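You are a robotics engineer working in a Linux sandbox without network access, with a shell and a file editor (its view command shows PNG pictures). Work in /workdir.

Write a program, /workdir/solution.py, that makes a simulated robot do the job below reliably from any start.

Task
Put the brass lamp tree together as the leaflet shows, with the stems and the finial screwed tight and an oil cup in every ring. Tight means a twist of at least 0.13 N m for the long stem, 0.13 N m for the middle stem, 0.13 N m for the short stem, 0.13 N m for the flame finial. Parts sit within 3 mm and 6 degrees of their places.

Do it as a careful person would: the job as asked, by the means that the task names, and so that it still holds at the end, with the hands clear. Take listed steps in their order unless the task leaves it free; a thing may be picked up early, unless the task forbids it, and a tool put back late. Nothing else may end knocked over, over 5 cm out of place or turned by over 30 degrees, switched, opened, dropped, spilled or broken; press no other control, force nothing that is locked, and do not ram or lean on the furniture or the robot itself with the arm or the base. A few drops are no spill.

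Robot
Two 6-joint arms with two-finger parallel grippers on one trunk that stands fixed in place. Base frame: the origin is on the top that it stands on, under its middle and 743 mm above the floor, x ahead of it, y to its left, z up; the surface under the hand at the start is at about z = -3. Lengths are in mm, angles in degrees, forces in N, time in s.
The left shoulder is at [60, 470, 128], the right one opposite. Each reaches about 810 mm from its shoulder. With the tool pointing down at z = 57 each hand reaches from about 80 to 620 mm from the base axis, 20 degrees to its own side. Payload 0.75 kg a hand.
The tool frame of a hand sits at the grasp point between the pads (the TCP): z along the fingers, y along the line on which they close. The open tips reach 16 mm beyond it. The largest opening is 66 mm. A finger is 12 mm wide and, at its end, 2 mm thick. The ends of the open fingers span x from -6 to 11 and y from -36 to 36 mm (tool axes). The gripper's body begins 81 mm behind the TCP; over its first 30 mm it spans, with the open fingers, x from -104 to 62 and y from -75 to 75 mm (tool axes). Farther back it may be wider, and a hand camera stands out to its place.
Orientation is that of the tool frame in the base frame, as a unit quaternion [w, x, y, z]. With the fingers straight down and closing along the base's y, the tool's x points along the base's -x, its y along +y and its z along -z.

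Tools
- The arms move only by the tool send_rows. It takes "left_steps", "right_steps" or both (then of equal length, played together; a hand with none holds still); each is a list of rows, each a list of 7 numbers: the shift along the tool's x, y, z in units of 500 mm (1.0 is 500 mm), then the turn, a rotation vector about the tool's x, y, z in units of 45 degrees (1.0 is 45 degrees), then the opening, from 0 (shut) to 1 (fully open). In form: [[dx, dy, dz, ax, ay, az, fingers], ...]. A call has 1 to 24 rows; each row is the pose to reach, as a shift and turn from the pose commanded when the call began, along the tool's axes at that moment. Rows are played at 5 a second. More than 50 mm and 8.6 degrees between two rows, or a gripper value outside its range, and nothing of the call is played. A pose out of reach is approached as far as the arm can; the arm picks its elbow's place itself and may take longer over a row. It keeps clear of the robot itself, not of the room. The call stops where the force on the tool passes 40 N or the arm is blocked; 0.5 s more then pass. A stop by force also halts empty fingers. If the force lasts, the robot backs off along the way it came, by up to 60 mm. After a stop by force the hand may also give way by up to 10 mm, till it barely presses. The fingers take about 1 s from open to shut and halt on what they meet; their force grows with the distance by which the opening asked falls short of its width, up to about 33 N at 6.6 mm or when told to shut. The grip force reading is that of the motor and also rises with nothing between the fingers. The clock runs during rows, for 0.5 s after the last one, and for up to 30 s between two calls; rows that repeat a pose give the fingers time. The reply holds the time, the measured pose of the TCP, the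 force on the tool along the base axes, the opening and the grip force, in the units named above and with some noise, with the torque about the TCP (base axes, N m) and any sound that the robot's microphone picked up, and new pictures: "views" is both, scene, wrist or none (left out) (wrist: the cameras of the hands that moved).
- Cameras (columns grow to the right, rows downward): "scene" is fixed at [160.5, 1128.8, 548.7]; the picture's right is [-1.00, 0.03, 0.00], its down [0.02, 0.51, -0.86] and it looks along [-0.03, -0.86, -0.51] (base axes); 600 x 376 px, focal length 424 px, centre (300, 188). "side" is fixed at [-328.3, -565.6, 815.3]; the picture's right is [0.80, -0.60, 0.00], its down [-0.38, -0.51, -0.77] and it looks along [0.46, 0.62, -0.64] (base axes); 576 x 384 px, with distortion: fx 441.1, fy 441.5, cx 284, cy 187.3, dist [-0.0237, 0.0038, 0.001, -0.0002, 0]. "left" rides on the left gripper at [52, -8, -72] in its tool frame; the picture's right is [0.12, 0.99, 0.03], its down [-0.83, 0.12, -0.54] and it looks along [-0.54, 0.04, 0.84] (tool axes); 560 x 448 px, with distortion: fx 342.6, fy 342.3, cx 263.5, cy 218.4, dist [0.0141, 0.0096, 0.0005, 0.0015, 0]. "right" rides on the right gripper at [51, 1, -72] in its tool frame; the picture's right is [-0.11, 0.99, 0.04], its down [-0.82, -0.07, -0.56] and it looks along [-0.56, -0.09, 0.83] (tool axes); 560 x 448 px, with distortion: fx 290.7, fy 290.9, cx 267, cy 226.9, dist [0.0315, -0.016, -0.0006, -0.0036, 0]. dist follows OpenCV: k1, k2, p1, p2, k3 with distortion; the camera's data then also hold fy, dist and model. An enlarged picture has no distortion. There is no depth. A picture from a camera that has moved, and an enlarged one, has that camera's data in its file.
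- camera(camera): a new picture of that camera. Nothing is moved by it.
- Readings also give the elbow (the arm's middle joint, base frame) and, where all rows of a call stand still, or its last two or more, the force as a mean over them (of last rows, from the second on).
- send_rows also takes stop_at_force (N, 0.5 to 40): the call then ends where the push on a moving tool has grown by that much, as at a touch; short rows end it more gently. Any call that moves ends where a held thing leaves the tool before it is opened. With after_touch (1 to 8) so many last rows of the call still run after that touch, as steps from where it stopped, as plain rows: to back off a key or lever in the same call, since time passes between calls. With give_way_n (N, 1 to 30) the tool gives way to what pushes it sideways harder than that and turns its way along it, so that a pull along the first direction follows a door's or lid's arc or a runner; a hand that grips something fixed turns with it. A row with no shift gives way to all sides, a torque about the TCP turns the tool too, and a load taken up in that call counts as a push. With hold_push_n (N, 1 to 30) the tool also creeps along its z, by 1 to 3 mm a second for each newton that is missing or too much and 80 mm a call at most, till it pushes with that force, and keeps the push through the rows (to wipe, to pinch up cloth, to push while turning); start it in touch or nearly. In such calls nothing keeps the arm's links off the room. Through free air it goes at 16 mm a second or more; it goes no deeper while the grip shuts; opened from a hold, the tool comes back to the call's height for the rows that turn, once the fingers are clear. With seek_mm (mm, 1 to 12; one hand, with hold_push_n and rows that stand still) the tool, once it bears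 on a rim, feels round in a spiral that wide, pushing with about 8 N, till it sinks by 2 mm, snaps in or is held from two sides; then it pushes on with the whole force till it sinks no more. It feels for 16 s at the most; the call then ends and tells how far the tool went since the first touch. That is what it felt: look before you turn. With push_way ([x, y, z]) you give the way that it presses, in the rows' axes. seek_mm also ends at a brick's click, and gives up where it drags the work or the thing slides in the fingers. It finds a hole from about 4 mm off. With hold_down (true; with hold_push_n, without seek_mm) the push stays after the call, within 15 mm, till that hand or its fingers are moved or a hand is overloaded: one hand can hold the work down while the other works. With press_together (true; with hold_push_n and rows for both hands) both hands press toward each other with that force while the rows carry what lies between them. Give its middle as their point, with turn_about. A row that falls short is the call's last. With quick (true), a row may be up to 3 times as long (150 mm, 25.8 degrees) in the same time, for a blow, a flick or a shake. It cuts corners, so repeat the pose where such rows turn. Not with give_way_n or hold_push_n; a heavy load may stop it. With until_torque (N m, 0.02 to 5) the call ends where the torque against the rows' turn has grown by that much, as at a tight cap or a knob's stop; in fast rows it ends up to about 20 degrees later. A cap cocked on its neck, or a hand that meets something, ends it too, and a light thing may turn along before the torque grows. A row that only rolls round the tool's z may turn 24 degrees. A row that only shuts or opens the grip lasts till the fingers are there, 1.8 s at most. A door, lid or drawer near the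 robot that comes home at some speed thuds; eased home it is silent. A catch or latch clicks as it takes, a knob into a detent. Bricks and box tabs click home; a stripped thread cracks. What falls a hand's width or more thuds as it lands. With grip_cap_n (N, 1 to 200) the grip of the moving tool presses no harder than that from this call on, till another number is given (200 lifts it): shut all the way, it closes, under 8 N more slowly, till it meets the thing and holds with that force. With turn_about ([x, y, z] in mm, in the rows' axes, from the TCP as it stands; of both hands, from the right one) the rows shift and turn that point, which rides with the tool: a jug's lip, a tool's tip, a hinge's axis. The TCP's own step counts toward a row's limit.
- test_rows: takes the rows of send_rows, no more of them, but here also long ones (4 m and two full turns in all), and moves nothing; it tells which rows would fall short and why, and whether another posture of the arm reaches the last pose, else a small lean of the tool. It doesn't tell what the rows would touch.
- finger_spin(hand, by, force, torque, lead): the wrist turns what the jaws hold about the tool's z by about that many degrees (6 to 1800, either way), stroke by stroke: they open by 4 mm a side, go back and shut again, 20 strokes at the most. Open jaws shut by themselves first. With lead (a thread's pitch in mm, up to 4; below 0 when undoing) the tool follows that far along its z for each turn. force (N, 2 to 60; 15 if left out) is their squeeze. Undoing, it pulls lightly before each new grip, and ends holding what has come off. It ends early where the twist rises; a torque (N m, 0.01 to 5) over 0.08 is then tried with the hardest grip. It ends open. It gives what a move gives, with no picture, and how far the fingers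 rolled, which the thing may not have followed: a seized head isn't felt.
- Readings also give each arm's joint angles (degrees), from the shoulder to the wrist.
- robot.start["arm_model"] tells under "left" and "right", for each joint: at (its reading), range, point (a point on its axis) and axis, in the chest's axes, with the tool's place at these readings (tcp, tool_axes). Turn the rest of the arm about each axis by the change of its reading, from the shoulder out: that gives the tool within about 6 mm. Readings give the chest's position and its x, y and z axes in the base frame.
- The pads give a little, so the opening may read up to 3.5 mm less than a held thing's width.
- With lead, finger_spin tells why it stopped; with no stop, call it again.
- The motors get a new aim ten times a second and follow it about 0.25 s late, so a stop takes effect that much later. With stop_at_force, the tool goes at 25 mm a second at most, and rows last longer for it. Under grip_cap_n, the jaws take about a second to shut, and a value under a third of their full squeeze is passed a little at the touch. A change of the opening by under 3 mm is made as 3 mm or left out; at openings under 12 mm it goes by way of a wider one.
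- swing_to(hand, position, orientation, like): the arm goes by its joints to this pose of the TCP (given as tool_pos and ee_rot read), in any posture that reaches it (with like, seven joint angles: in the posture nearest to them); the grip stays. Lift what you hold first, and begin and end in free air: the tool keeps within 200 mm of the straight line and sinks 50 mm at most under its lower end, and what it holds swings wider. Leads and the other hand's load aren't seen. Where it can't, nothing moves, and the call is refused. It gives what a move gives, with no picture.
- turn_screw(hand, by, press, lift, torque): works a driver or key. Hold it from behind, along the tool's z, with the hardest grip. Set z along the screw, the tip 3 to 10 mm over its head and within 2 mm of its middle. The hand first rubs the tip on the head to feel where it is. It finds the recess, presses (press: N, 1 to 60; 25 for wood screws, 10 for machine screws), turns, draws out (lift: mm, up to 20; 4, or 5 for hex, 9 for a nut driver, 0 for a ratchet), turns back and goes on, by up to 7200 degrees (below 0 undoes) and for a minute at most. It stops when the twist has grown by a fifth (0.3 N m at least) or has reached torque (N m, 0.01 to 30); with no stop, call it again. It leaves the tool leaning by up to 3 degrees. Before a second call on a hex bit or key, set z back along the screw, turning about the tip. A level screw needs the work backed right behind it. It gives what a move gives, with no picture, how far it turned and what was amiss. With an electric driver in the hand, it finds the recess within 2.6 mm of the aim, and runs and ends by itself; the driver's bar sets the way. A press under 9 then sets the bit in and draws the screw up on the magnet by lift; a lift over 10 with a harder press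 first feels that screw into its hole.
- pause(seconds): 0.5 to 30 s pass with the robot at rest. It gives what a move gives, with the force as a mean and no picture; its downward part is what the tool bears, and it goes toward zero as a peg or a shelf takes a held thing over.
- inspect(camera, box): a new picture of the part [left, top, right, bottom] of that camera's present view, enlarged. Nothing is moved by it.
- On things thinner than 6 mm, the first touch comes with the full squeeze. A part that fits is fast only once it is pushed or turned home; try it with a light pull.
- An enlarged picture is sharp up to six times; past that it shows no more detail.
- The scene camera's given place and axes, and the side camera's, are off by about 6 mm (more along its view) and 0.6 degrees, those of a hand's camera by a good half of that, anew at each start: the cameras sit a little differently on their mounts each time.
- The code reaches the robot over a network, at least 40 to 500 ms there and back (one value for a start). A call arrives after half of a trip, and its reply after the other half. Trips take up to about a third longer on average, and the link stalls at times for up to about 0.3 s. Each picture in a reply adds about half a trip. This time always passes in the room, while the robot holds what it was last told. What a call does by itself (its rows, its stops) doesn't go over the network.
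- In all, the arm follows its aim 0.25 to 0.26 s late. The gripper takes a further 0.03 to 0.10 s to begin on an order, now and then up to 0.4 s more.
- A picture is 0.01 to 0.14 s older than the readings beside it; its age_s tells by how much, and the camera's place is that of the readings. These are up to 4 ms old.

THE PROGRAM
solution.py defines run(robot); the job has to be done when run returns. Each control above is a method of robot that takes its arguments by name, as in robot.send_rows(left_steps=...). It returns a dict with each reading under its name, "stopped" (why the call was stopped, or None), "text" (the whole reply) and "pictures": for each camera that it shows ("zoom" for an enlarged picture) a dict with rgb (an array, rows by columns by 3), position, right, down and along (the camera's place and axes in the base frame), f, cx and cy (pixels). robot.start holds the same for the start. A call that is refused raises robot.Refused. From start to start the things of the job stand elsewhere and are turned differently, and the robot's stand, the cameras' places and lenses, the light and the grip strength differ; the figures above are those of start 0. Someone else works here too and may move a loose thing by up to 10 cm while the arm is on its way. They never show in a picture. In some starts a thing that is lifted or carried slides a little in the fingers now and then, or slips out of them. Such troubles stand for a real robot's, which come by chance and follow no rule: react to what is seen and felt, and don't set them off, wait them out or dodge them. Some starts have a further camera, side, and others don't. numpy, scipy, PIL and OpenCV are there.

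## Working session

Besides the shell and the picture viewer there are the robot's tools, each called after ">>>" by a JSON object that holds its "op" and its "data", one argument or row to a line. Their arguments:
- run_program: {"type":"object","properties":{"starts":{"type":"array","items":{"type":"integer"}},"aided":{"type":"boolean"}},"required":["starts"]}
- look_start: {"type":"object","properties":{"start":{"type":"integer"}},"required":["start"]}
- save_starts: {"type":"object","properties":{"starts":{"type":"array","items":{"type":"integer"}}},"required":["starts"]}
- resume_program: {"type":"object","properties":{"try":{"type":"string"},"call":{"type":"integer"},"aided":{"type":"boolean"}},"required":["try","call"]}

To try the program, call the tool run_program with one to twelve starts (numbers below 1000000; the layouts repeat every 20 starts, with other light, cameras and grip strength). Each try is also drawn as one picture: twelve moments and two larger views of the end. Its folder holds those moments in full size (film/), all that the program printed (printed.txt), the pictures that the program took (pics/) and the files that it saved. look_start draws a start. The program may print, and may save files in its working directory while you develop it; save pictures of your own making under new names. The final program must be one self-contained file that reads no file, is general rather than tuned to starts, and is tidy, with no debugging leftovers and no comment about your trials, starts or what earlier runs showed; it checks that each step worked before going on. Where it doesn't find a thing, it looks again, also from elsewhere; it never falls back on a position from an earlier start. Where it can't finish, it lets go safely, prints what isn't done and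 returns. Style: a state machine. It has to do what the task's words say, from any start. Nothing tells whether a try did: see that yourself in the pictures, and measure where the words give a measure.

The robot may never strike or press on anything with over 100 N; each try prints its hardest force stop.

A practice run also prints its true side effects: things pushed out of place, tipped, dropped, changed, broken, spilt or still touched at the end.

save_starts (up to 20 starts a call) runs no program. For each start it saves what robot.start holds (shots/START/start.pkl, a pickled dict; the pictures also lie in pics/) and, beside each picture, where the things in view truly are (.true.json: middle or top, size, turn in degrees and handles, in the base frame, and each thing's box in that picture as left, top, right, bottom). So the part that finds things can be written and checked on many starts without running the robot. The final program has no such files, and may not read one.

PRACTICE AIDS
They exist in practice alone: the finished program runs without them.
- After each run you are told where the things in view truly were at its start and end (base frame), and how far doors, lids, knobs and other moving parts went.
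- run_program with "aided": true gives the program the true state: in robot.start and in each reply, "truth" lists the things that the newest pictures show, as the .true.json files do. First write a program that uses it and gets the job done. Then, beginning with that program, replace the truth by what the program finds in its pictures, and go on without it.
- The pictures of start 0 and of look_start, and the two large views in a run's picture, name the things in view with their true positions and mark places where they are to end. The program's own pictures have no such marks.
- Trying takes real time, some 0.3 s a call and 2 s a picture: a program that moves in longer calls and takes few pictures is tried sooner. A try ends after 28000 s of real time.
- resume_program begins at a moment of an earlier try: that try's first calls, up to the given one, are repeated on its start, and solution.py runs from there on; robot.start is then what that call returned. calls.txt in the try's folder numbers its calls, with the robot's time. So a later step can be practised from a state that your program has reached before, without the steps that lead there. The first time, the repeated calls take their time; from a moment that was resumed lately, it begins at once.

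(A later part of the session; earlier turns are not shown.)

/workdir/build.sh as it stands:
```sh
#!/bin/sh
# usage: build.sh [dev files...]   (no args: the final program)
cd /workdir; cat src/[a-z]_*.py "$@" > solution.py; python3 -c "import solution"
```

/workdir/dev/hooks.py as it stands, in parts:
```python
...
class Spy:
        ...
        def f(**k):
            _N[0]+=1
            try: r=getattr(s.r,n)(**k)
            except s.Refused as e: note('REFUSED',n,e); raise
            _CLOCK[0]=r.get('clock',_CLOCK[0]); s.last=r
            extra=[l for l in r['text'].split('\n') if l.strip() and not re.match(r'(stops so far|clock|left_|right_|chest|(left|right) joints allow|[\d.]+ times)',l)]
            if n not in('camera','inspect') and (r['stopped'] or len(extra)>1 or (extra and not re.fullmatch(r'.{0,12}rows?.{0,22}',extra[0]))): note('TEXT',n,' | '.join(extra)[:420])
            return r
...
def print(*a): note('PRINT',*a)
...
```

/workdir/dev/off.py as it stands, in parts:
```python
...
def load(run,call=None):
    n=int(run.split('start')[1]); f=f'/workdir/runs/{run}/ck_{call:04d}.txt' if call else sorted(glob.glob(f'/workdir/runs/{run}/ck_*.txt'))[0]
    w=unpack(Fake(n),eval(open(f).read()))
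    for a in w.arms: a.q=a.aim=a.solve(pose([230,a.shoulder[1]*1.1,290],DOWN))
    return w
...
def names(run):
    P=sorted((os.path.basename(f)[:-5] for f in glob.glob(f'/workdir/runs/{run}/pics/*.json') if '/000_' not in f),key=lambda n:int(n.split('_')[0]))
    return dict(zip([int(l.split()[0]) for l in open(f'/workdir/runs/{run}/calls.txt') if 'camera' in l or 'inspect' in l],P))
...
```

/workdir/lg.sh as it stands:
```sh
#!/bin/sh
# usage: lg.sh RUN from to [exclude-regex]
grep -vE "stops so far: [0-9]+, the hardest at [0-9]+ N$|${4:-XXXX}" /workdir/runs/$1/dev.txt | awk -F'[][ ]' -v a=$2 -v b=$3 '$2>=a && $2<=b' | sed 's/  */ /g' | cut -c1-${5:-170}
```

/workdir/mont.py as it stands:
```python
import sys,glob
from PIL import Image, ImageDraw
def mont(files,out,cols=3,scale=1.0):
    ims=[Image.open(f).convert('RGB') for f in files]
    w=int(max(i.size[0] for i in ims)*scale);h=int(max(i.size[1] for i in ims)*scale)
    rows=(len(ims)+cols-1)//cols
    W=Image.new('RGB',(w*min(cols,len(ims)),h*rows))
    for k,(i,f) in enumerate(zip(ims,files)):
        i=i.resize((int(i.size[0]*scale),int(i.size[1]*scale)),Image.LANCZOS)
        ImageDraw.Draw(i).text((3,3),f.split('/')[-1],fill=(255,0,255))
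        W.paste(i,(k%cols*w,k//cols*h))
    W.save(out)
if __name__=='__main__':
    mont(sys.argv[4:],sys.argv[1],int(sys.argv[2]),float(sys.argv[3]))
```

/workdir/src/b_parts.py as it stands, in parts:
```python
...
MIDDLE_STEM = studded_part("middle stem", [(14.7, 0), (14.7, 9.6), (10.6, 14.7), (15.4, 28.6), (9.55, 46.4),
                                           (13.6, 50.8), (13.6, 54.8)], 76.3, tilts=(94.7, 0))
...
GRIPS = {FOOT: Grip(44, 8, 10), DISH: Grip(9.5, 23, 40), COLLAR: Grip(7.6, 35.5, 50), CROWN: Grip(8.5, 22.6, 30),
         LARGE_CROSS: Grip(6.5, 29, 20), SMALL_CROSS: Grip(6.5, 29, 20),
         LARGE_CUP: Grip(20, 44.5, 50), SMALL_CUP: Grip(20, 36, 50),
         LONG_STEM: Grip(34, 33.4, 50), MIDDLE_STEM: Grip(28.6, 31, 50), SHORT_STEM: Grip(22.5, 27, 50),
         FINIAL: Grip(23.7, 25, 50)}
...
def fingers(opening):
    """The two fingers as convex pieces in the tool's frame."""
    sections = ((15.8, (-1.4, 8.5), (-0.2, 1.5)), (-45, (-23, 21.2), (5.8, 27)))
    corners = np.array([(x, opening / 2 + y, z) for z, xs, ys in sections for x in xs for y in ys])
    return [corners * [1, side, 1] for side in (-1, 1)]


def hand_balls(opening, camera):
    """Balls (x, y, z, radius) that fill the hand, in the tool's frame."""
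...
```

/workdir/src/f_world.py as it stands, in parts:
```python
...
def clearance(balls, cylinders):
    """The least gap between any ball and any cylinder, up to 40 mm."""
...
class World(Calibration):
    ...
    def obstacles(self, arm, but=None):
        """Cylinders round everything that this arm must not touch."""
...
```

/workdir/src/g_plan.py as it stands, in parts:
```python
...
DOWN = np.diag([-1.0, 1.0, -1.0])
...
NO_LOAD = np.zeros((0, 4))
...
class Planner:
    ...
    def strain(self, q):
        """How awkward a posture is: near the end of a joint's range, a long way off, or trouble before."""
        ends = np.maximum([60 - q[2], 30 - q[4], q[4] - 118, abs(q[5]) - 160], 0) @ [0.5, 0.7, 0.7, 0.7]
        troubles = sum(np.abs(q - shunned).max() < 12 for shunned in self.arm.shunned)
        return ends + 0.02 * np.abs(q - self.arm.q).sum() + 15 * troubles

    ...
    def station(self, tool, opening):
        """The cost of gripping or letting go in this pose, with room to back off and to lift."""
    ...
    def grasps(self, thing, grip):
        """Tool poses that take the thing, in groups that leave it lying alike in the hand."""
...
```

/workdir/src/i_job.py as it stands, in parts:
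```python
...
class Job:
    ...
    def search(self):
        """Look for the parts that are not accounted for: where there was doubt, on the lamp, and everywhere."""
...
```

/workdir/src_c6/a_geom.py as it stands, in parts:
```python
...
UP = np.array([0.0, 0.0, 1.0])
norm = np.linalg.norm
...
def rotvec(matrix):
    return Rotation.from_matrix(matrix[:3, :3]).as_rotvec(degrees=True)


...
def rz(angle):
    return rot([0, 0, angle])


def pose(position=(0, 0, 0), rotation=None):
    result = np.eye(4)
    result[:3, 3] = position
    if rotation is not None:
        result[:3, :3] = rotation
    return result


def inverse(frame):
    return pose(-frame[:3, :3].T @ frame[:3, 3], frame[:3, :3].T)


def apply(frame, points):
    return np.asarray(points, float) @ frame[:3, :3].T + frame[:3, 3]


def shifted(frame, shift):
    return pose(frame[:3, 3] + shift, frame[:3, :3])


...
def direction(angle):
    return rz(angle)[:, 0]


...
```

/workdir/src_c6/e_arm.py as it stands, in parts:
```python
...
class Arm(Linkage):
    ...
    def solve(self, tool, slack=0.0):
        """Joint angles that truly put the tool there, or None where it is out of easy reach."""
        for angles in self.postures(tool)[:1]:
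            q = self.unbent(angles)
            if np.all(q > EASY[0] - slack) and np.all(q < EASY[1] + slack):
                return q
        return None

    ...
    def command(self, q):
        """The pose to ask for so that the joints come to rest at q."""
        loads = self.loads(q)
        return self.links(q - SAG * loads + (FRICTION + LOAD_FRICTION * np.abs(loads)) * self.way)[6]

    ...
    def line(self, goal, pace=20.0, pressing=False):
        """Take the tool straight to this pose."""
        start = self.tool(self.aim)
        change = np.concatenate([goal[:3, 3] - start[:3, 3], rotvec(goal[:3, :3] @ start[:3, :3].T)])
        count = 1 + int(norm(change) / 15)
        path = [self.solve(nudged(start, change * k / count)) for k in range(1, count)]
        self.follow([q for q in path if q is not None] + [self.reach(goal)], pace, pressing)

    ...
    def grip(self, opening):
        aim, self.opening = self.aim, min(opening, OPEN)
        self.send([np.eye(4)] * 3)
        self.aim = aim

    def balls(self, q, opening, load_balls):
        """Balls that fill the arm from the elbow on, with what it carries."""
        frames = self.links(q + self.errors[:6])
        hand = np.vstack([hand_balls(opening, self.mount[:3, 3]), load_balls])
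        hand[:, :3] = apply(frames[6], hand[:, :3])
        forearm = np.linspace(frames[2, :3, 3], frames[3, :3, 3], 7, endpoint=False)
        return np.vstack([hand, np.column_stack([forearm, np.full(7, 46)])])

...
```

```bash
cd /workdir && for r in 027_start14 029_start114; do grep -E "PICK.*middle stem|robot's body|Trouble" runs/$r/dev.txt | cut -c1-170 | head -6; done; grep -c "robot's body" runs/0{26,27,28,29,30,31}*/dev.txt | grep -v ":0"; cd dev; cat > nb2.py <<'E'
from off import *
os.chdir('/tmp')
w=load('031_start134',944); t=[t for t in w.things if t.part is MIDDLE_STEM][0]; a=w.arms[1]
print(t.place,w.table,w.scale,[(x.part.name,x.place.round()) for x in w.things if x is not t and norm((x.place-t.place)[:2])<200])
P=Planner(w,a,w.obstacles(None,t)); R=[]
for tools in P.grasps(t,GRIPS[t.part]):
    for c,tool in tools:
        s=P.station(tool,47)
        if s<np.inf:
            q=a.solve(tool); B=a.balls(q,47,NO_LOAD); g=[clearance(B[i:i+1],P.obstacles) for i in range(len(B))]; i=2+int(np.argmin(g[2:])); j=int(np.argmin([clearance(B[i:i+1],o[None]) for o in P.obstacles]))
            R.append((round(c+s),round(c),round(P.strain(q)),q.round().tolist(),tool[:3,0].round(1).tolist(),round(g[i]),i,P.obstacles[j].round().tolist()))
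for r in sorted(R)[:8]: print(r)
E
python3 nb2.py
```

```text
[136 t181] PRINT Trouble: the collar is not where it was
[490 t679] PRINT Trouble: the large cup is not where it was
[575 t837] PICK right middle stem 94.70 [  -9.9 -332.4  -12.8] cost 120.17 leans 38 35 to [   0.  -160.    17.9] 
[591 t864] PICK right middle stem 94.70 [  -1.3 -161.6  -28.4] cost 38.76 leans 50 45 to [180.   20.    0.1] 
[610 t904] PICK left middle stem 0 [180.4  22.1  39.8] cost 8.13 leans 0 0 to [279.5 140.5 139.3] FINAL
[882 t1322] PRINT Trouble: the small cup is not where it was
runs/028_start101/dev.txt:1
runs/029_start105/dev.txt:4
runs/029_start110/dev.txt:1
runs/029_start116/dev.txt:1
runs/030_start120/dev.txt:1
runs/030_start121/dev.txt:5
runs/030_start127/dev.txt:1
runs/031_start121/dev.txt:2
runs/031_start134/dev.txt:12
runs/031_start135/dev.txt:1
[ -12.4 -332.7  -13.1] 0.7190381063072029 0.9647904591207328 [('small cup', array([  75., -236.,   27.]))]
(91, 16, 5, [110.0, -11.0, 148.0, 1.0, 60.0, -63.0], [1.0, -0.2, 0.2], -7, 3, [-7.0, -403.0, 45.0, -50.0, 40.0])
(92, 16, 8, [117.0, -7.0, 146.0, -5.0, 64.0, 126.0], [-0.9, 0.1, -0.3], -7, 2, [-7.0, -403.0, 45.0, -50.0, 40.0])
(93, 16, 6, [114.0, -9.0, 147.0, -2.0, 61.0, -57.0], [1.0, -0.1, 0.2], -7, 3, [-7.0, -403.0, 45.0, -50.0, 40.0])
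(94, 16, 8, [120.0, -4.0, 144.0, -8.0, 66.0, 131.0], [-0.9, 0.1, -0.4], -7, 2, [-7.0, -403.0, 45.0, -50.0, 40.0])
(95, 16, 6, [118.0, -6.0, 145.0, -5.0, 63.0, -52.0], [0.9, -0.1, 0.3], -8, 3, [-7.0, -403.0, 45.0, -50.0, 40.0])
(96, 16, 8, [123.0, -1.0, 143.0, -10.0, 69.0, 134.0], [-0.9, 0.0, -0.5], -7, 2, [-7.0, -403.0, 45.0, -50.0, 40.0])
(97, 16, 6, [121.0, -3.0, 144.0, -7.0, 66.0, -48.0], [0.9, -0.1, 0.4], -8, 3, [-7.0, -403.0, 45.0, -50.0, 40.0])
(98, 16, 8, [126.0, 2.0, 141.0, -11.0, 71.0, 138.0], [-0.8, 0.0, -0.5], -8, 2, [-7.0, -403.0, 45.0, -50.0, 40.0])
```

```bash
cd /workdir && tail -22 dev/hooks.py | cut -c1-200; cat > dev/e19.py <<'E'
import re
def main(robot):
    w=World(robot); a=w.arms[1]; out=open('probe.txt','w')
    a.line(pose([230,-380,290],DOWN),30)
    base=inverse(a.command(a.aim))
    def low(tool,opening):
        P=[]
        for rise in [230]+list(range(132,-1,-6)):
            P.append(base@shifted(tool,rise*UP))
        rows=[[*(p[:3,3]/500),*(rotvec(p)/45),opening/66] for p in P]
        try: t=robot.test_rows(right_steps=np.array(rows).tolist())['text']
        except Exception as e: t='REF '+str(e)
        return t
    for opening in (0,46):
        a.grip(opening)
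        for az in range(-30,151,15):
            for r in (95,110,120,130,140,150,165):
                if opening and r<120: continue
                for yaw in ((0,90) if opening else (0,)):
                    tool=pose([*(a.shoulder+r*direction(az))[:2],14],rz(az+yaw)@DOWN)
                    out.write(f'{opening} {az} {r} {yaw} | {low(tool,opening)[:400]!r}\n'); out.flush()
E
./build.sh dev/hooks.py dev/e19.py
```

```text
@hook(Hand,'regrip')
def _(f,s,*a):
    r=f(s,*a); note('REGRIP h',float(r),'w',s.arm.width); return r
@hook(Hand,'catch_thread')
def _(f,s,*a):
    r=f(s,*a); note('CAUGHT',r); return r
for _n in ('survey','search','choose_site','clear_way','recover','finish','tighten','check','inspect','stagger','loosen','resume_screwing','drag'):
    @hook(Job,_n)
    def _(f,s,_n=_n):
        note('STATE',_n); r=f(s)
        if _n=='choose_site':
            w=s.world; checkpoint(w,'site'); draw_map(w,'map.png'); note('SITE',w.site,'table',float(w.table),'scale',float(w.scale*100),*[a.errors[:6] for a in w.arms])
        if _n=='inspect': note('HEADINGS',*[heading(l.frame[:3,0])%90 for l in s.world.on_lamp(*TIERS)],len(s.world.on_lamp(*CUPS)),'cups',truth(s.hand))
        if _n=='check': checkpoint(s.world,'ON %d %s'%(len(s.world.lamp),s.world.lamp[-1].part.name)); s.world.lamp[-1].part in (SMALL_CROSS,SMALL_CUP) and note('TRUTH',truth(s.hand))
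        return r
def print(*a): note('PRINT',*a)
def main(robot): Job(robot).run()
def run(robot):
    t=time.time()
    try: main(Spy(robot))
    except Exception: note('CRASH',traceback.format_exc()[-900:])
    finally: pickle.dump(_REC,open('matches.pkl','wb')); note('END real',time.time()-t,'cpu',time.process_time())
```

>>> {"op": "run_program", "data": {
  "starts": [14]
}}

```text
start 14: the program ran to its end; ended at 30 s after 224 calls; force stops 0; side effects: none; picture: runs/032_start14/film.png
truly, at the start (base frame, mm): lamp foot middle [285.0, 136.0, 37.0], turned -87.0 degrees; drip dish middle [279.0, 291.0, 7.0], turned -83.0 degrees; lamp collar middle [323.0, -30.0, 7.0], turned -131.0 degrees; large lamp cross middle [266.0, 435.0, 5.0], turned -51.0 degrees; large oil cup middle [313.0, -367.0, 13.0], turned -105.0 degrees; large oil cup middle [440.0, -170.0, 13.0], turned -31.0 degrees; large oil cup middle [358.0, -306.0, 13.0], turned -101.0 degrees; large oil cup middle [442.0, 260.0, 13.0], turned 68.0 degrees; small lamp cross middle [181.0, -77.0, 5.0], turned 65.0 degrees; small oil cup middle [203.0, 652.0, 13.0], turned 41.0 degrees; small oil cup middle [81.0, -236.0, 13.0], turned 26.0 degrees; small oil cup middle [427.0, 72.0, 13.0], turned 170.0 degrees; small oil cup middle [405.0, -273.0, 13.0], turned 115.0 degrees; crown dish middle [422.0, -59.0, 5.0], turned -169.0 degrees; long stem middle [321.0, -192.0, 16.0], turned -143.0 degrees; middle stem middle [30.0, -341.0, 15.0], turned -13.0 degrees
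truly, at the end (base frame, mm): lamp foot middle [285.0, 136.0, 37.0], turned -87.0 degrees; drip dish middle [279.0, 291.0, 7.0], turned -83.0 degrees; lamp collar middle [323.0, -30.0, 7.0], turned -131.0 degrees; large lamp cross middle [266.0, 435.0, 5.0], turned -51.0 degrees; large oil cup middle [313.0, -367.0, 13.0], turned -105.0 degrees; large oil cup middle [440.0, -170.0, 13.0], turned -31.0 degrees; large oil cup middle [358.0, -306.0, 13.0], turned -101.0 degrees; large oil cup middle [442.0, 260.0, 13.0], turned 68.0 degrees; small lamp cross middle [181.0, -77.0, 5.0], turned 65.0 degrees; small oil cup middle [203.0, 652.0, 13.0], turned 41.0 degrees; small oil cup middle [81.0, -236.0, 13.0], turned 26.0 degrees; small oil cup middle [427.0, 72.0, 13.0], turned 170.0 degrees; small oil cup middle [405.0, -273.0, 13.0], turned 115.0 degrees; crown dish middle [422.0, -59.0, 5.0], turned -169.0 degrees; long stem middle [321.0, -192.0, 16.0], turned -143.0 degrees; middle stem middle [30.0, -341.0, 15.0], turned -13.0 degrees
```

```bash
cd /workdir && head -2 runs/032_start14/probe.txt; python3 - <<'E'
import re,collections
T=collections.defaultdict(list)
for l in open('/workdir/runs/032_start14/probe.txt'):
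    h,t=l.split(' | '); o,az,r,yaw=map(int,h.split())
    m=re.search(r'rows? (\d+)',t) if 'short' in t else None
    z='  -' if not m else '%3d'%(14+132-6*(int(m.group(1))-2))
    T[o,yaw,az].append(z+('' if not m or 'body' in t else '?'))
for az in range(-30,151,15): print('%4d'%az,' || '.join(' '.join(T[o,y,az]) for o,y in ((0,0),(46,0),(46,90))))
E
```

```text
0 -30 95 0 | "right hand would fall short: row 10, 11, 12, 13, 14, 15, 16, 17, 18, 19, 20, 21, 22, 23, 24 (row 10: the arm would meet the robot's body; short by 6.0 mm and 0.0 degrees; no clear posture reaches the last pose from here)"
0 -30 110 0 | "right hand would fall short: row 10, 11, 12, 13, 14, 15, 16, 17, 18, 19, 20, 21, 22, 23, 24 (row 10: the arm would meet the robot's body; short by 6.0 mm and 0.0 degrees; no clear posture reaches the last pose from here)"
 -30  98  98  98  74  38   -   - ||  98  44   -   -   - ||  98  98  98  74  26
 -15  98  98  98  68  38   -   - ||  98  56  32   -   - ||  98  98  98  74  26
   0  98  98  80  44   -   -   - ||  98  44   -   -   - ||  98  98  80  62   -
  15  98  98  92  62  32   -   - ||  98  56  26   -   - ||  98  98  86  68   -
  30  98  98  98  74  38   -   - ||  98  56  26   -   - ||  98  98  98  74  32
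  45  98  98  92  74  38   -   - ||  92  56  32   -   - ||  98  98  98  74  32
  60  98  98  98  56  32   -   - ||  98  50  32   -   - ||  98  98  86  68  14
  75 104  98  68  44  14  14   - ||  74  38  14  14   - ||  98  92  74  50  14
  90 104 104  92  56  32  14   - ||  98  50  14  14   - ||  98  98  86  68  14
 105 104 104 104  74  38  14  14 || 104  56  32  14  14 || 152? 152? 152? 152? 152?
 120 104 104 104  74  38  14  14 || 104  50  14  14  14 || 152? 152? 152? 152? 152?
 135 110 104  98  62  50  20  14 || 110  86  68  62  44 || 152? 152? 152? 152? 152?
 150 110 110 110 110  86  86  80 || 110 110 104 104 104 || 152? 152? 152? 152? 152?
```

```bash
cd /workdir && grep -h "robot's body" -A1 runs/0{29,30,31}*/dev.txt | grep " move " | sed 's/  */ /g' | cut -c1-70 | head -24; cd dev; python3 - <<'E'
from off import *
run='031_start134'; N=names(run)
print([ (c,N[c]) for c in N if 958<c<990 and 'zoom' not in N[c]])
E
```

```text
[909 t1410] move r 2 [-41.3 -75.2 30.2] err [-8.5 -2.1 13.5] dq [ 1.18
[910 t1411] move r 2 [-41.3 -75.2 30.2] err [-8.5 -2.1 13.5] dq [ 1.18
[911 t1412] move r 2 [-41.3 -75.2 30.2] err [-8.5 -2.1 13.5] dq [ 1.18
[912 t1413] move r 2 [-41.3 -75.2 30.2] err [-8.5 -2.1 13.5] dq [ 1.18
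[512 t776] move r 1 [-101.3 -36.5 219.9] err [-1. -3.2 1. ] dq [ 0.38 
[985 t1671] move l 3 [183.7 366. 25.4] err [15.8 6.9 20.6] dq [ 2.16 -
[987 t1675] move l 2 [174.4 361.7 13.1] err [11.5 4.6 14.4] dq [ 1.52 
[988 t1676] move l 2 [174.4 361.7 13.1] err [11.5 4.6 14.4] dq [ 1.52 
[989 t1677] move l 2 [174.4 361.7 13.1] err [11.5 4.6 14.4] dq [ 1.52 
[990 t1678] move l 2 [174.4 361.7 13.1] err [11.5 4.6 14.4] dq [ 1.52 
[887 t1343] move l 3 [-117. 34.4 239.5] err [ 9.3 22.7 13.3] dq [ 0.39
[229 t393] move l 3 [-120. 9.8 201.2] err [ 4.5 14.8 1. ] dq [-0.03 -1
[526 t967] move l 3 [-124.9 6.4 201.7] err [ 3.9 19.2 -1.1] dq [-0.25 
[949 t1807] move r 3 [ 8.8 -330.6 40.8] err [-2.6 5.1 14.6] dq [-0.06 
[951 t1810] move r 2 [ 10.6 -335.4 25.6] err [-2.2 5.6 16.9] dq [ 0.19
[952 t1812] move r 2 [ 10.6 -335.4 25.6] err [-2.2 5.6 16.9] dq [ 0.19
[953 t1813] move r 2 [ 10.6 -335.4 25.6] err [-2.2 5.6 16.9] dq [ 0.19
[954 t1814] move r 2 [ 10.6 -335.4 25.6] err [-2.2 5.6 16.9] dq [ 0.19
[966 t1844] move r 3 [ 9.7 -333.5 40.4] err [-4.5 4.4 15.4] dq [ 0.4 -
[968 t1848] move r 2 [ 14.3 -338.6 25.9] err [-4.8 5.8 14.8] dq [ 0.14
[969 t1849] move r 2 [ 14.3 -338.6 25.9] err [-4.8 5.8 14.8] dq [ 0.14
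[970 t1850] move r 2 [ 14.3 -338.6 25.9] err [-4.8 5.8 14.8] dq [ 0.14
[971 t1852] move r 2 [ 14.3 -338.6 25.9] err [-4.8 5.8 14.8] dq [ 0.14
[(960, '1025_right'), (977, '1042_right'), (980, '1045_right'), (983, '1048_right'), (986, '1052_right'), (989, '1055_right')]
```

```bash
cd /workdir && python3 mont.py /tmp/a.png 2 0.9 runs/031_start134/pics/1025_right.png runs/031_start134/pics/1048_right.png; cd dev; cat > nb3.py <<'E'
from off import *
os.chdir('/tmp')
w=load('031_start134',944); a=w.arms[1]; a.errors[:]=0
T=collections.defaultdict(list)
def ex(tool,o):
    P=np.vstack([np.linspace(f[i],f[j],12) for f in fingers(o) for i in range(8) for j in range(i)]); P=np.vstack([P]+[np.linspace((f[i]+f[i+2])/2,(f[i+4]+f[i+6])/2,12) for f in fingers(o) for i in (0,1)])
    return np.column_stack([apply(tool,P),np.zeros(len(P))])
post=np.array([(*a.shoulder[:2],76,-50,160),(*a.shoulder[:2],117,-50,74)])
for l in open('/workdir/runs/032_start14/probe.txt'):
    h,t=l.split(' | '); o,az,r,yaw=map(int,h.split())
    m=re.search(r'rows? (\d+)',t) if 'short' in t else None
    if m and 'body' in t and az<125:
        z=14+132-6*(int(m.group(1))-2)+3
        tool=pose([*(a.shoulder+r*direction(az))[:2],z],rz(az+yaw)@DOWN); B=hand_balls(o,a.mount[:3,3]); B[:,:3]=apply(tool,B[:,:3])
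        T[o,yaw,az].append('%d:%.0f/%.0f'%(z,clearance(B,post),clearance(ex(tool,o),post)))
for az in range(-30,121,15): print('%4d'%az,' || '.join(' '.join(T[o,y,az][-3:]) for o,y in ((0,0),(46,0),(46,90))))
E
python3 nb3.py
```

```text
 -30 101:-5/11 77:-22/2 41:-12/4 || 101:-5/11 47:-22/-1 || 101:9/11 77:-6/4 29:-3/0
 -15 101:-5/11 71:-22/1 41:-12/4 || 101:-5/11 59:-22/2 35:-12/6 || 101:9/11 77:-6/4 29:-3/0
   0 101:-5/11 83:-23/-5 47:-22/-4 || 101:-5/11 47:-22/-1 || 101:3/4 83:-8/-1 65:-8/-1
  15 95:-11/5 65:-22/-0 35:-12/3 || 101:-5/11 59:-22/2 29:-12/5 || 101:3/4 89:-3/-1 71:-8/2
  30 101:-5/11 77:-22/2 41:-12/4 || 101:-5/11 59:-22/2 29:-12/5 || 101:9/11 77:-6/4 35:-2/1
  45 95:-11/5 77:-22/2 41:-12/4 || 95:-11/5 59:-22/2 35:-12/6 || 101:9/11 77:-6/4 35:-2/1
  60 101:-5/11 59:-22/-1 35:-12/3 || 101:-5/11 53:-22/1 35:-12/6 || 89:-3/-1 71:-8/2 17:-3/-2
  75 47:-22/-4 17:-12/2 17:-3/12 || 41:-22/-1 17:-12/5 17:-3/15 || 77:-14/-4 53:-8/-4 17:-3/-2
  90 59:-22/-1 35:-12/3 17:-3/12 || 53:-22/1 17:-12/5 17:-3/15 || 89:-3/-1 71:-8/2 17:-3/-2
 105 41:-12/4 17:-3/12 17:-3/27 || 35:-12/6 17:-3/15 17:-3/30 || 
 120 41:-12/4 17:-3/12 17:-3/27 || 17:-12/5 17:-3/15 17:-3/30 || 
```

View /tmp/a.png

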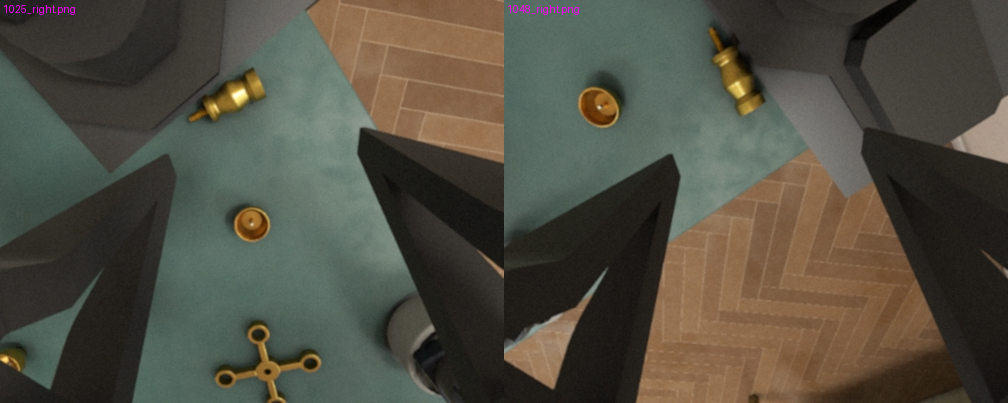

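```bash
cd /workdir && ./lg.sh 031_start121 150 591 'match|move |in hand|STATE (search|recover)|CHECK|TEXT|identify .* 0\.[0-4][0-9] 0\.[0-9]+$|identify (lar|sma|cro|fin|sho|mid|lon|col)|hunt.* 0\.[0-4][0-9]$' 150 | head -50; grep -n "hunt" -B1 -A8 dev/hooks.py | cut -c1-220 | head -14
```

```text
[154 t255] INJECT drip dish d 59.22 [241.3 125.5 86.1]
[156 t258] PRINT Trouble: injected drop
[171 t281] identify foot 0 [234.6 82.4 82.8] 0.56 0.76
[197 t324] identify drip dish 0 [238.2 123.1 16.3] 0.62 0.72
[202 t334] identify foot 0 [233.5 79.8 -68.3] 0.61 0.74
[225 t378] identify foot 0 [231.4 59.5 -37.1] 0.87 0.90
[303 t544] PRINT Trouble: not found: drip dish
[415 t740] identify drip dish 0 [240.3 117. 28.8] 0.62 0.76
[435 t778] identify drip dish 0 [255. 147.6 -21.9] 0.86 0.90
[436 t778] STATE choose_site
[443 t800] SITE [238.1 66.4] table -6.75 scale 95.74 [ 1.9 -0.7 0.1 -6.7 -0.7 -0.9] [-1.3 -0.4 0.6 1.8 1.2 -2.9]
[445 t805] PICK left drip dish 0 [244.8 124.4 -21.9] cost 16.46 leans 20 20 to [238.1 66.4 27. ] FINAL
[447 t810] PRINT Trouble: the drip dish is not where it was
[513 t931] identify foot 0 [241.2 76.3 40.5] 0.68 0.74
[590 t1105] PRINT Trouble: not found: drip dish
[590 t1105] STATE finish
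[591 t1109] PRINT Not done: foot not on, drip dish not on, collar not on, long stem not on, large cross not on, large cup not on, large cup not on, la
[591 t1109] END real 856.27 cpu 85.34
47-def _(f,s,*a): _CU[0]=f(s,*a); return _CU[0]
48:@hook(World,'hunt')
49-def _(f,s,arm,part,point):
50-    g=globals(); B=g['best_of']; got=[]
51-    g['best_of']=lambda r,n:(got.append(B(r,n)[0]),B(r,n))[1]
52-    try: r=f(s,arm,part,point)
53-    finally: g['best_of']=B
54-    v=_CU[0]; sc,fr=got[-1]; F=arm.camera(v)@stretched(fr,s.scale)
55:    cv2.imwrite(f'm{_N[0]:04d}.jpg',overlay(v,part,fr,f'{_N[0]} HUNT {part.name} {sc:.2f}')); note('hunt',part.name,float(sc),'near',np.array(point),'at',F[:3,3],'slant %.0f'%slant(F))
56-    return r
57-@hook(Arm,'follow')
58-def _(f,s,path,*a,**k):
59-    goal=s.tool(path[-1]); r=f(s,path,*a,**k); L=s.robot.last
60-    note('  move',s.side[0],len(path),goal[:3,3],'err',s.here()[:3,3]-goal[:3,3],'dq',np.array2string(s.q-path[-1],precision=2),'F',L[s.side+'_contact_force'],'w',s.width)
```

```bash
cd /workdir && for r in 120 126 135; do echo == $r; grep -E "INJECT|PICK|hunt|Trouble" runs/031_start$r/dev.txt | tac | awk '{print} /INJECT/{exit}' | tac | sed 's/  */ /g' | awk '!/hunt/ || $6>0.5' | cut -c1-130 | head -14; grep -c hunt runs/031_start$r/dev.txt; done; R=runs/031_start121; python3 mont.py /tmp/a.png 3 0.6 $R/i0197.jpg $R/i0202.jpg $R/i0225.jpg $R/i0415.jpg $R/i0435.jpg $R/m0447.jpg
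```

```text
== 120
[756 t1226] INJECT small cross d 46.96 [235.6 97.6 238.1]
[758 t1229] PRINT Trouble: injected drop
[794 t1271] hunt small cross 0.68 near [-97.8 20.2 10.9] at [-102.5 18.4 5.5] slant 45
[857 t1407] hunt small cup 0.53 near [181.8 250.8 10.9] at [191.2 171.6 82.1] slant 106
[863 t1407] hunt small cup 0.61 near [184.8 89.6 10.9] at [201.5 83.8 56.6] slant 4
[868 t1424] hunt small cup 0.59 near [413.2 297.4 10.9] at [418.8 328.3 -41.1] slant 26
[873 t1432] hunt small cup 0.77 near [-100.4 221.9 10.9] at [-102.3 197.5 -6.6] slant 63
[899 t1472] hunt small cross 0.86 near [-124.8 91.9 10.9] at [-112.1 118.9 -1.1] slant 60
[977 t1631] hunt small cross 0.88 near [-117.5 176.4 10.9] at [-131.2 206.7 6.3] slant 41
[1038 t1759] hunt small cross 0.75 near [-91. 129.3 10.9] at [-91.4 128. 13.1] slant 46
[1116 t1917] hunt small cross 0.85 near [-115.9 179.5 10.9] at [-119.5 204.2 12.7] slant 41
[1128 t1953] hunt small cross 0.52 near [ 82.2 140.3 10.9] at [ 83.9 122.3 -1.5] slant 47
[1176 t2047] hunt small cross 0.75 near [-92.8 126.5 10.9] at [-91.6 122.4 14.1] slant 46
[1255 t2202] hunt small cross 0.87 near [-117.7 175.8 10.9] at [-126.2 199.1 13.5] slant 41
258
== 126
[263 t440] INJECT long stem d 54.60 [214.5 -54.6 106.7]
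[265 t444] PRINT Trouble: injected drop
[290 t487] hunt long stem 0.53 near [253. -96.1 98.2] at [254.5 -94.9 81.3] slant 100
[297 t493] hunt long stem 0.52 near [253. -96.1 98.2] at [197.1 -71.3 72.7] slant 89
[302 t502] hunt long stem 0.51 near [253. -96.1 98.2] at [ 305.4 -131.4 110.4] slant 107
[379 t662] hunt small cup 0.77 near [ 523.6 -227.3 9.1] at [ 541.9 -265.1 0.5] slant 63
[486 t840] hunt long stem 0.52 near [274. -74.1 47.1] at [223.7 -35.6 72.4] slant 80
[491 t849] hunt long stem 0.52 near [231.6 -74.1 47.1] at [221.6 -42.7 98.7] slant 119
[493 t849] hunt long stem 0.51 near [253. -96.1 98.2] at [181.7 -76.5 112.7] slant 121
[507 t874] hunt long stem 0.56 near [253. -96.1 98.2] at [ 307.8 -138.1 107.7] slant 119
[507 t874] PRINT Trouble: not found: long stem
[529 t917] hunt long stem 0.51 near [ 581.9 -223.4 9.1] at [ 595. -244.3 -0. ] slant 100
[634 t1094] hunt long stem 0.53 near [253. -96.1 98.2] at [254.8 -94.9 81.5] slant 100
[639 t1101] hunt long stem 0.51 near [ 231.6 -116.4 47.1] at [198.7 -69.5 70.4] slant 89
112
== 135
[695 t1358] INJECT middle stem d 17.67 [242.7 191.2 175.2]
[697 t1362] PRINT Trouble: injected drop
[712 t1390] hunt middle stem 0.67 near [181. 202.2 6. ] at [199.2 202. 9.4] slant 8
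[712 t1390] PICK left middle stem 0 [199.2 202. 45.3] cost 69.55 leans 44 50 to [ 80. 180. -6.] 
[714 t1398] PRINT Trouble: the middle stem is not where it was
[728 t1416] hunt middle stem 0.59 near [181.4 215.4 6. ] at [185.5 226. -45.7] slant 15
[732 t1430] hunt middle stem 0.64 near [180.9 200.3 6. ] at [203.2 202.3 26.7] slant 9
[732 t1430] PICK left middle stem 0 [203.2 202.3 63.3] cost 117.91 leans 43 50 to [120. 20. -6.] 
[735 t1444] PRINT Trouble: the middle stem is not where it was
[751 t1471] hunt middle stem 0.63 near [180.9 213.3 6. ] at [203.4 209.8 26.8] slant 6
[751 t1471] PICK left middle stem 0 [203.4 209.8 -48.4] cost 102.62 leans 48 50 to [ 80. 180. -6.] 
[753 t1481] PRINT Trouble: the middle stem is not where it was
[770 t1502] hunt middle stem 0.57 near [180.7 215. 6. ] at [181.4 222.5 -44.6] slant 11
[781 t1525] hunt middle stem 0.61 near [179.8 228.7 6. ] at [173.3 226.2 -2.8] slant 108
40
```

View /tmp/a.png

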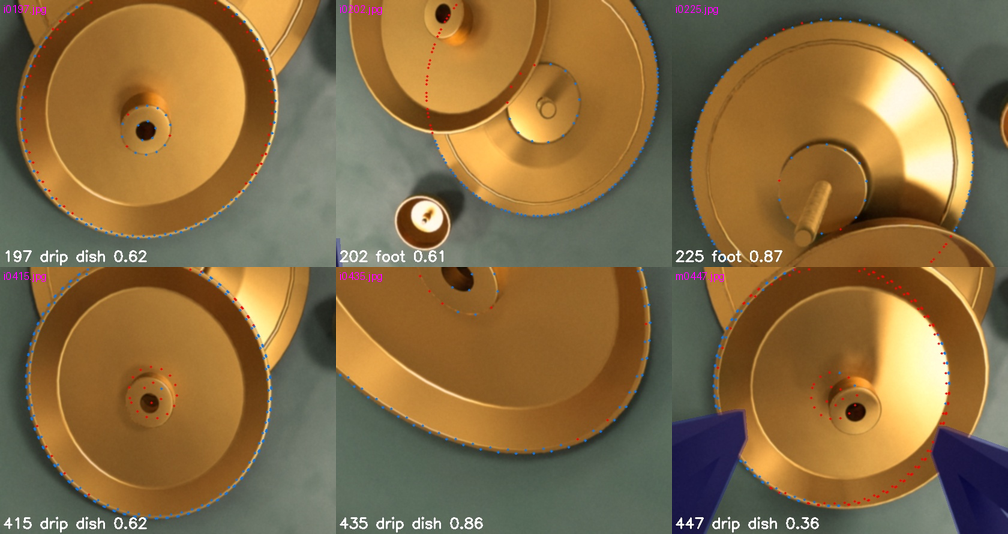

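```bash
cd /workdir && grep -E "hunt small cross" runs/031_start120/dev.txt | sed 's/  */ /g' | grep -E "near \[ ?[123][0-9][0-9]" | cut -c1-110 | head -12; python3 mont.py /tmp/a.png 3 0.6 runs/031_start126/m0290.jpg runs/031_start126/m0297.jpg runs/031_start126/m0634.jpg runs/031_start135/m0712.jpg runs/031_start135/m0751.jpg runs/031_start135/m0781.jpg
```

```text
[773 t1243] hunt small cross 0.16 near [326.2 112.6 10.9] at [298.9 120.8 -7.5] slant 49
[775 t1243] hunt small cross 0.09 near [192.3 75.1 10.9] at [231.5 89.4 0.1] slant 5
[777 t1243] hunt small cross 0.12 near [336. 250.8 10.9] at [299.7 239.8 29.5] slant 35
[779 t1243] hunt small cross 0.16 near [194. 241.4 10.9] at [163.6 230.8 5.8] slant 41
[784 t1262] hunt small cross 0.09 near [298.8 248.7 10.9] at [295.8 239.5 -7.2] slant 21
[786 t1262] hunt small cross 0.10 near [168.1 84.7 10.9] at [208.3 108.7 -2.1] slant 37
[790 t1271] hunt small cross 0.13 near [340. 62.6 10.9] at [309.2 35.9 13.8] slant 18
[792 t1271] hunt small cross 0.17 near [246. 29.3 10.9] at [258.5 39. -7.4] slant 38
[802 t1301] hunt small cross 0.19 near [218.1 122.2 48.9] at [238.5 137.3 37.4] slant 17
[803 t1301] hunt small cross 0.11 near [190. 93.8 20.9] at [189.4 99.9 20.1] slant 9
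[809 t1316] hunt small cross 0.19 near [190.7 76.4 10.9] at [183. 88.5 4. ] slant 25
[811 t1316] hunt small cross 0.19 near [185.3 251.9 10.9] at [218.5 204.1 64.1] slant 1
```

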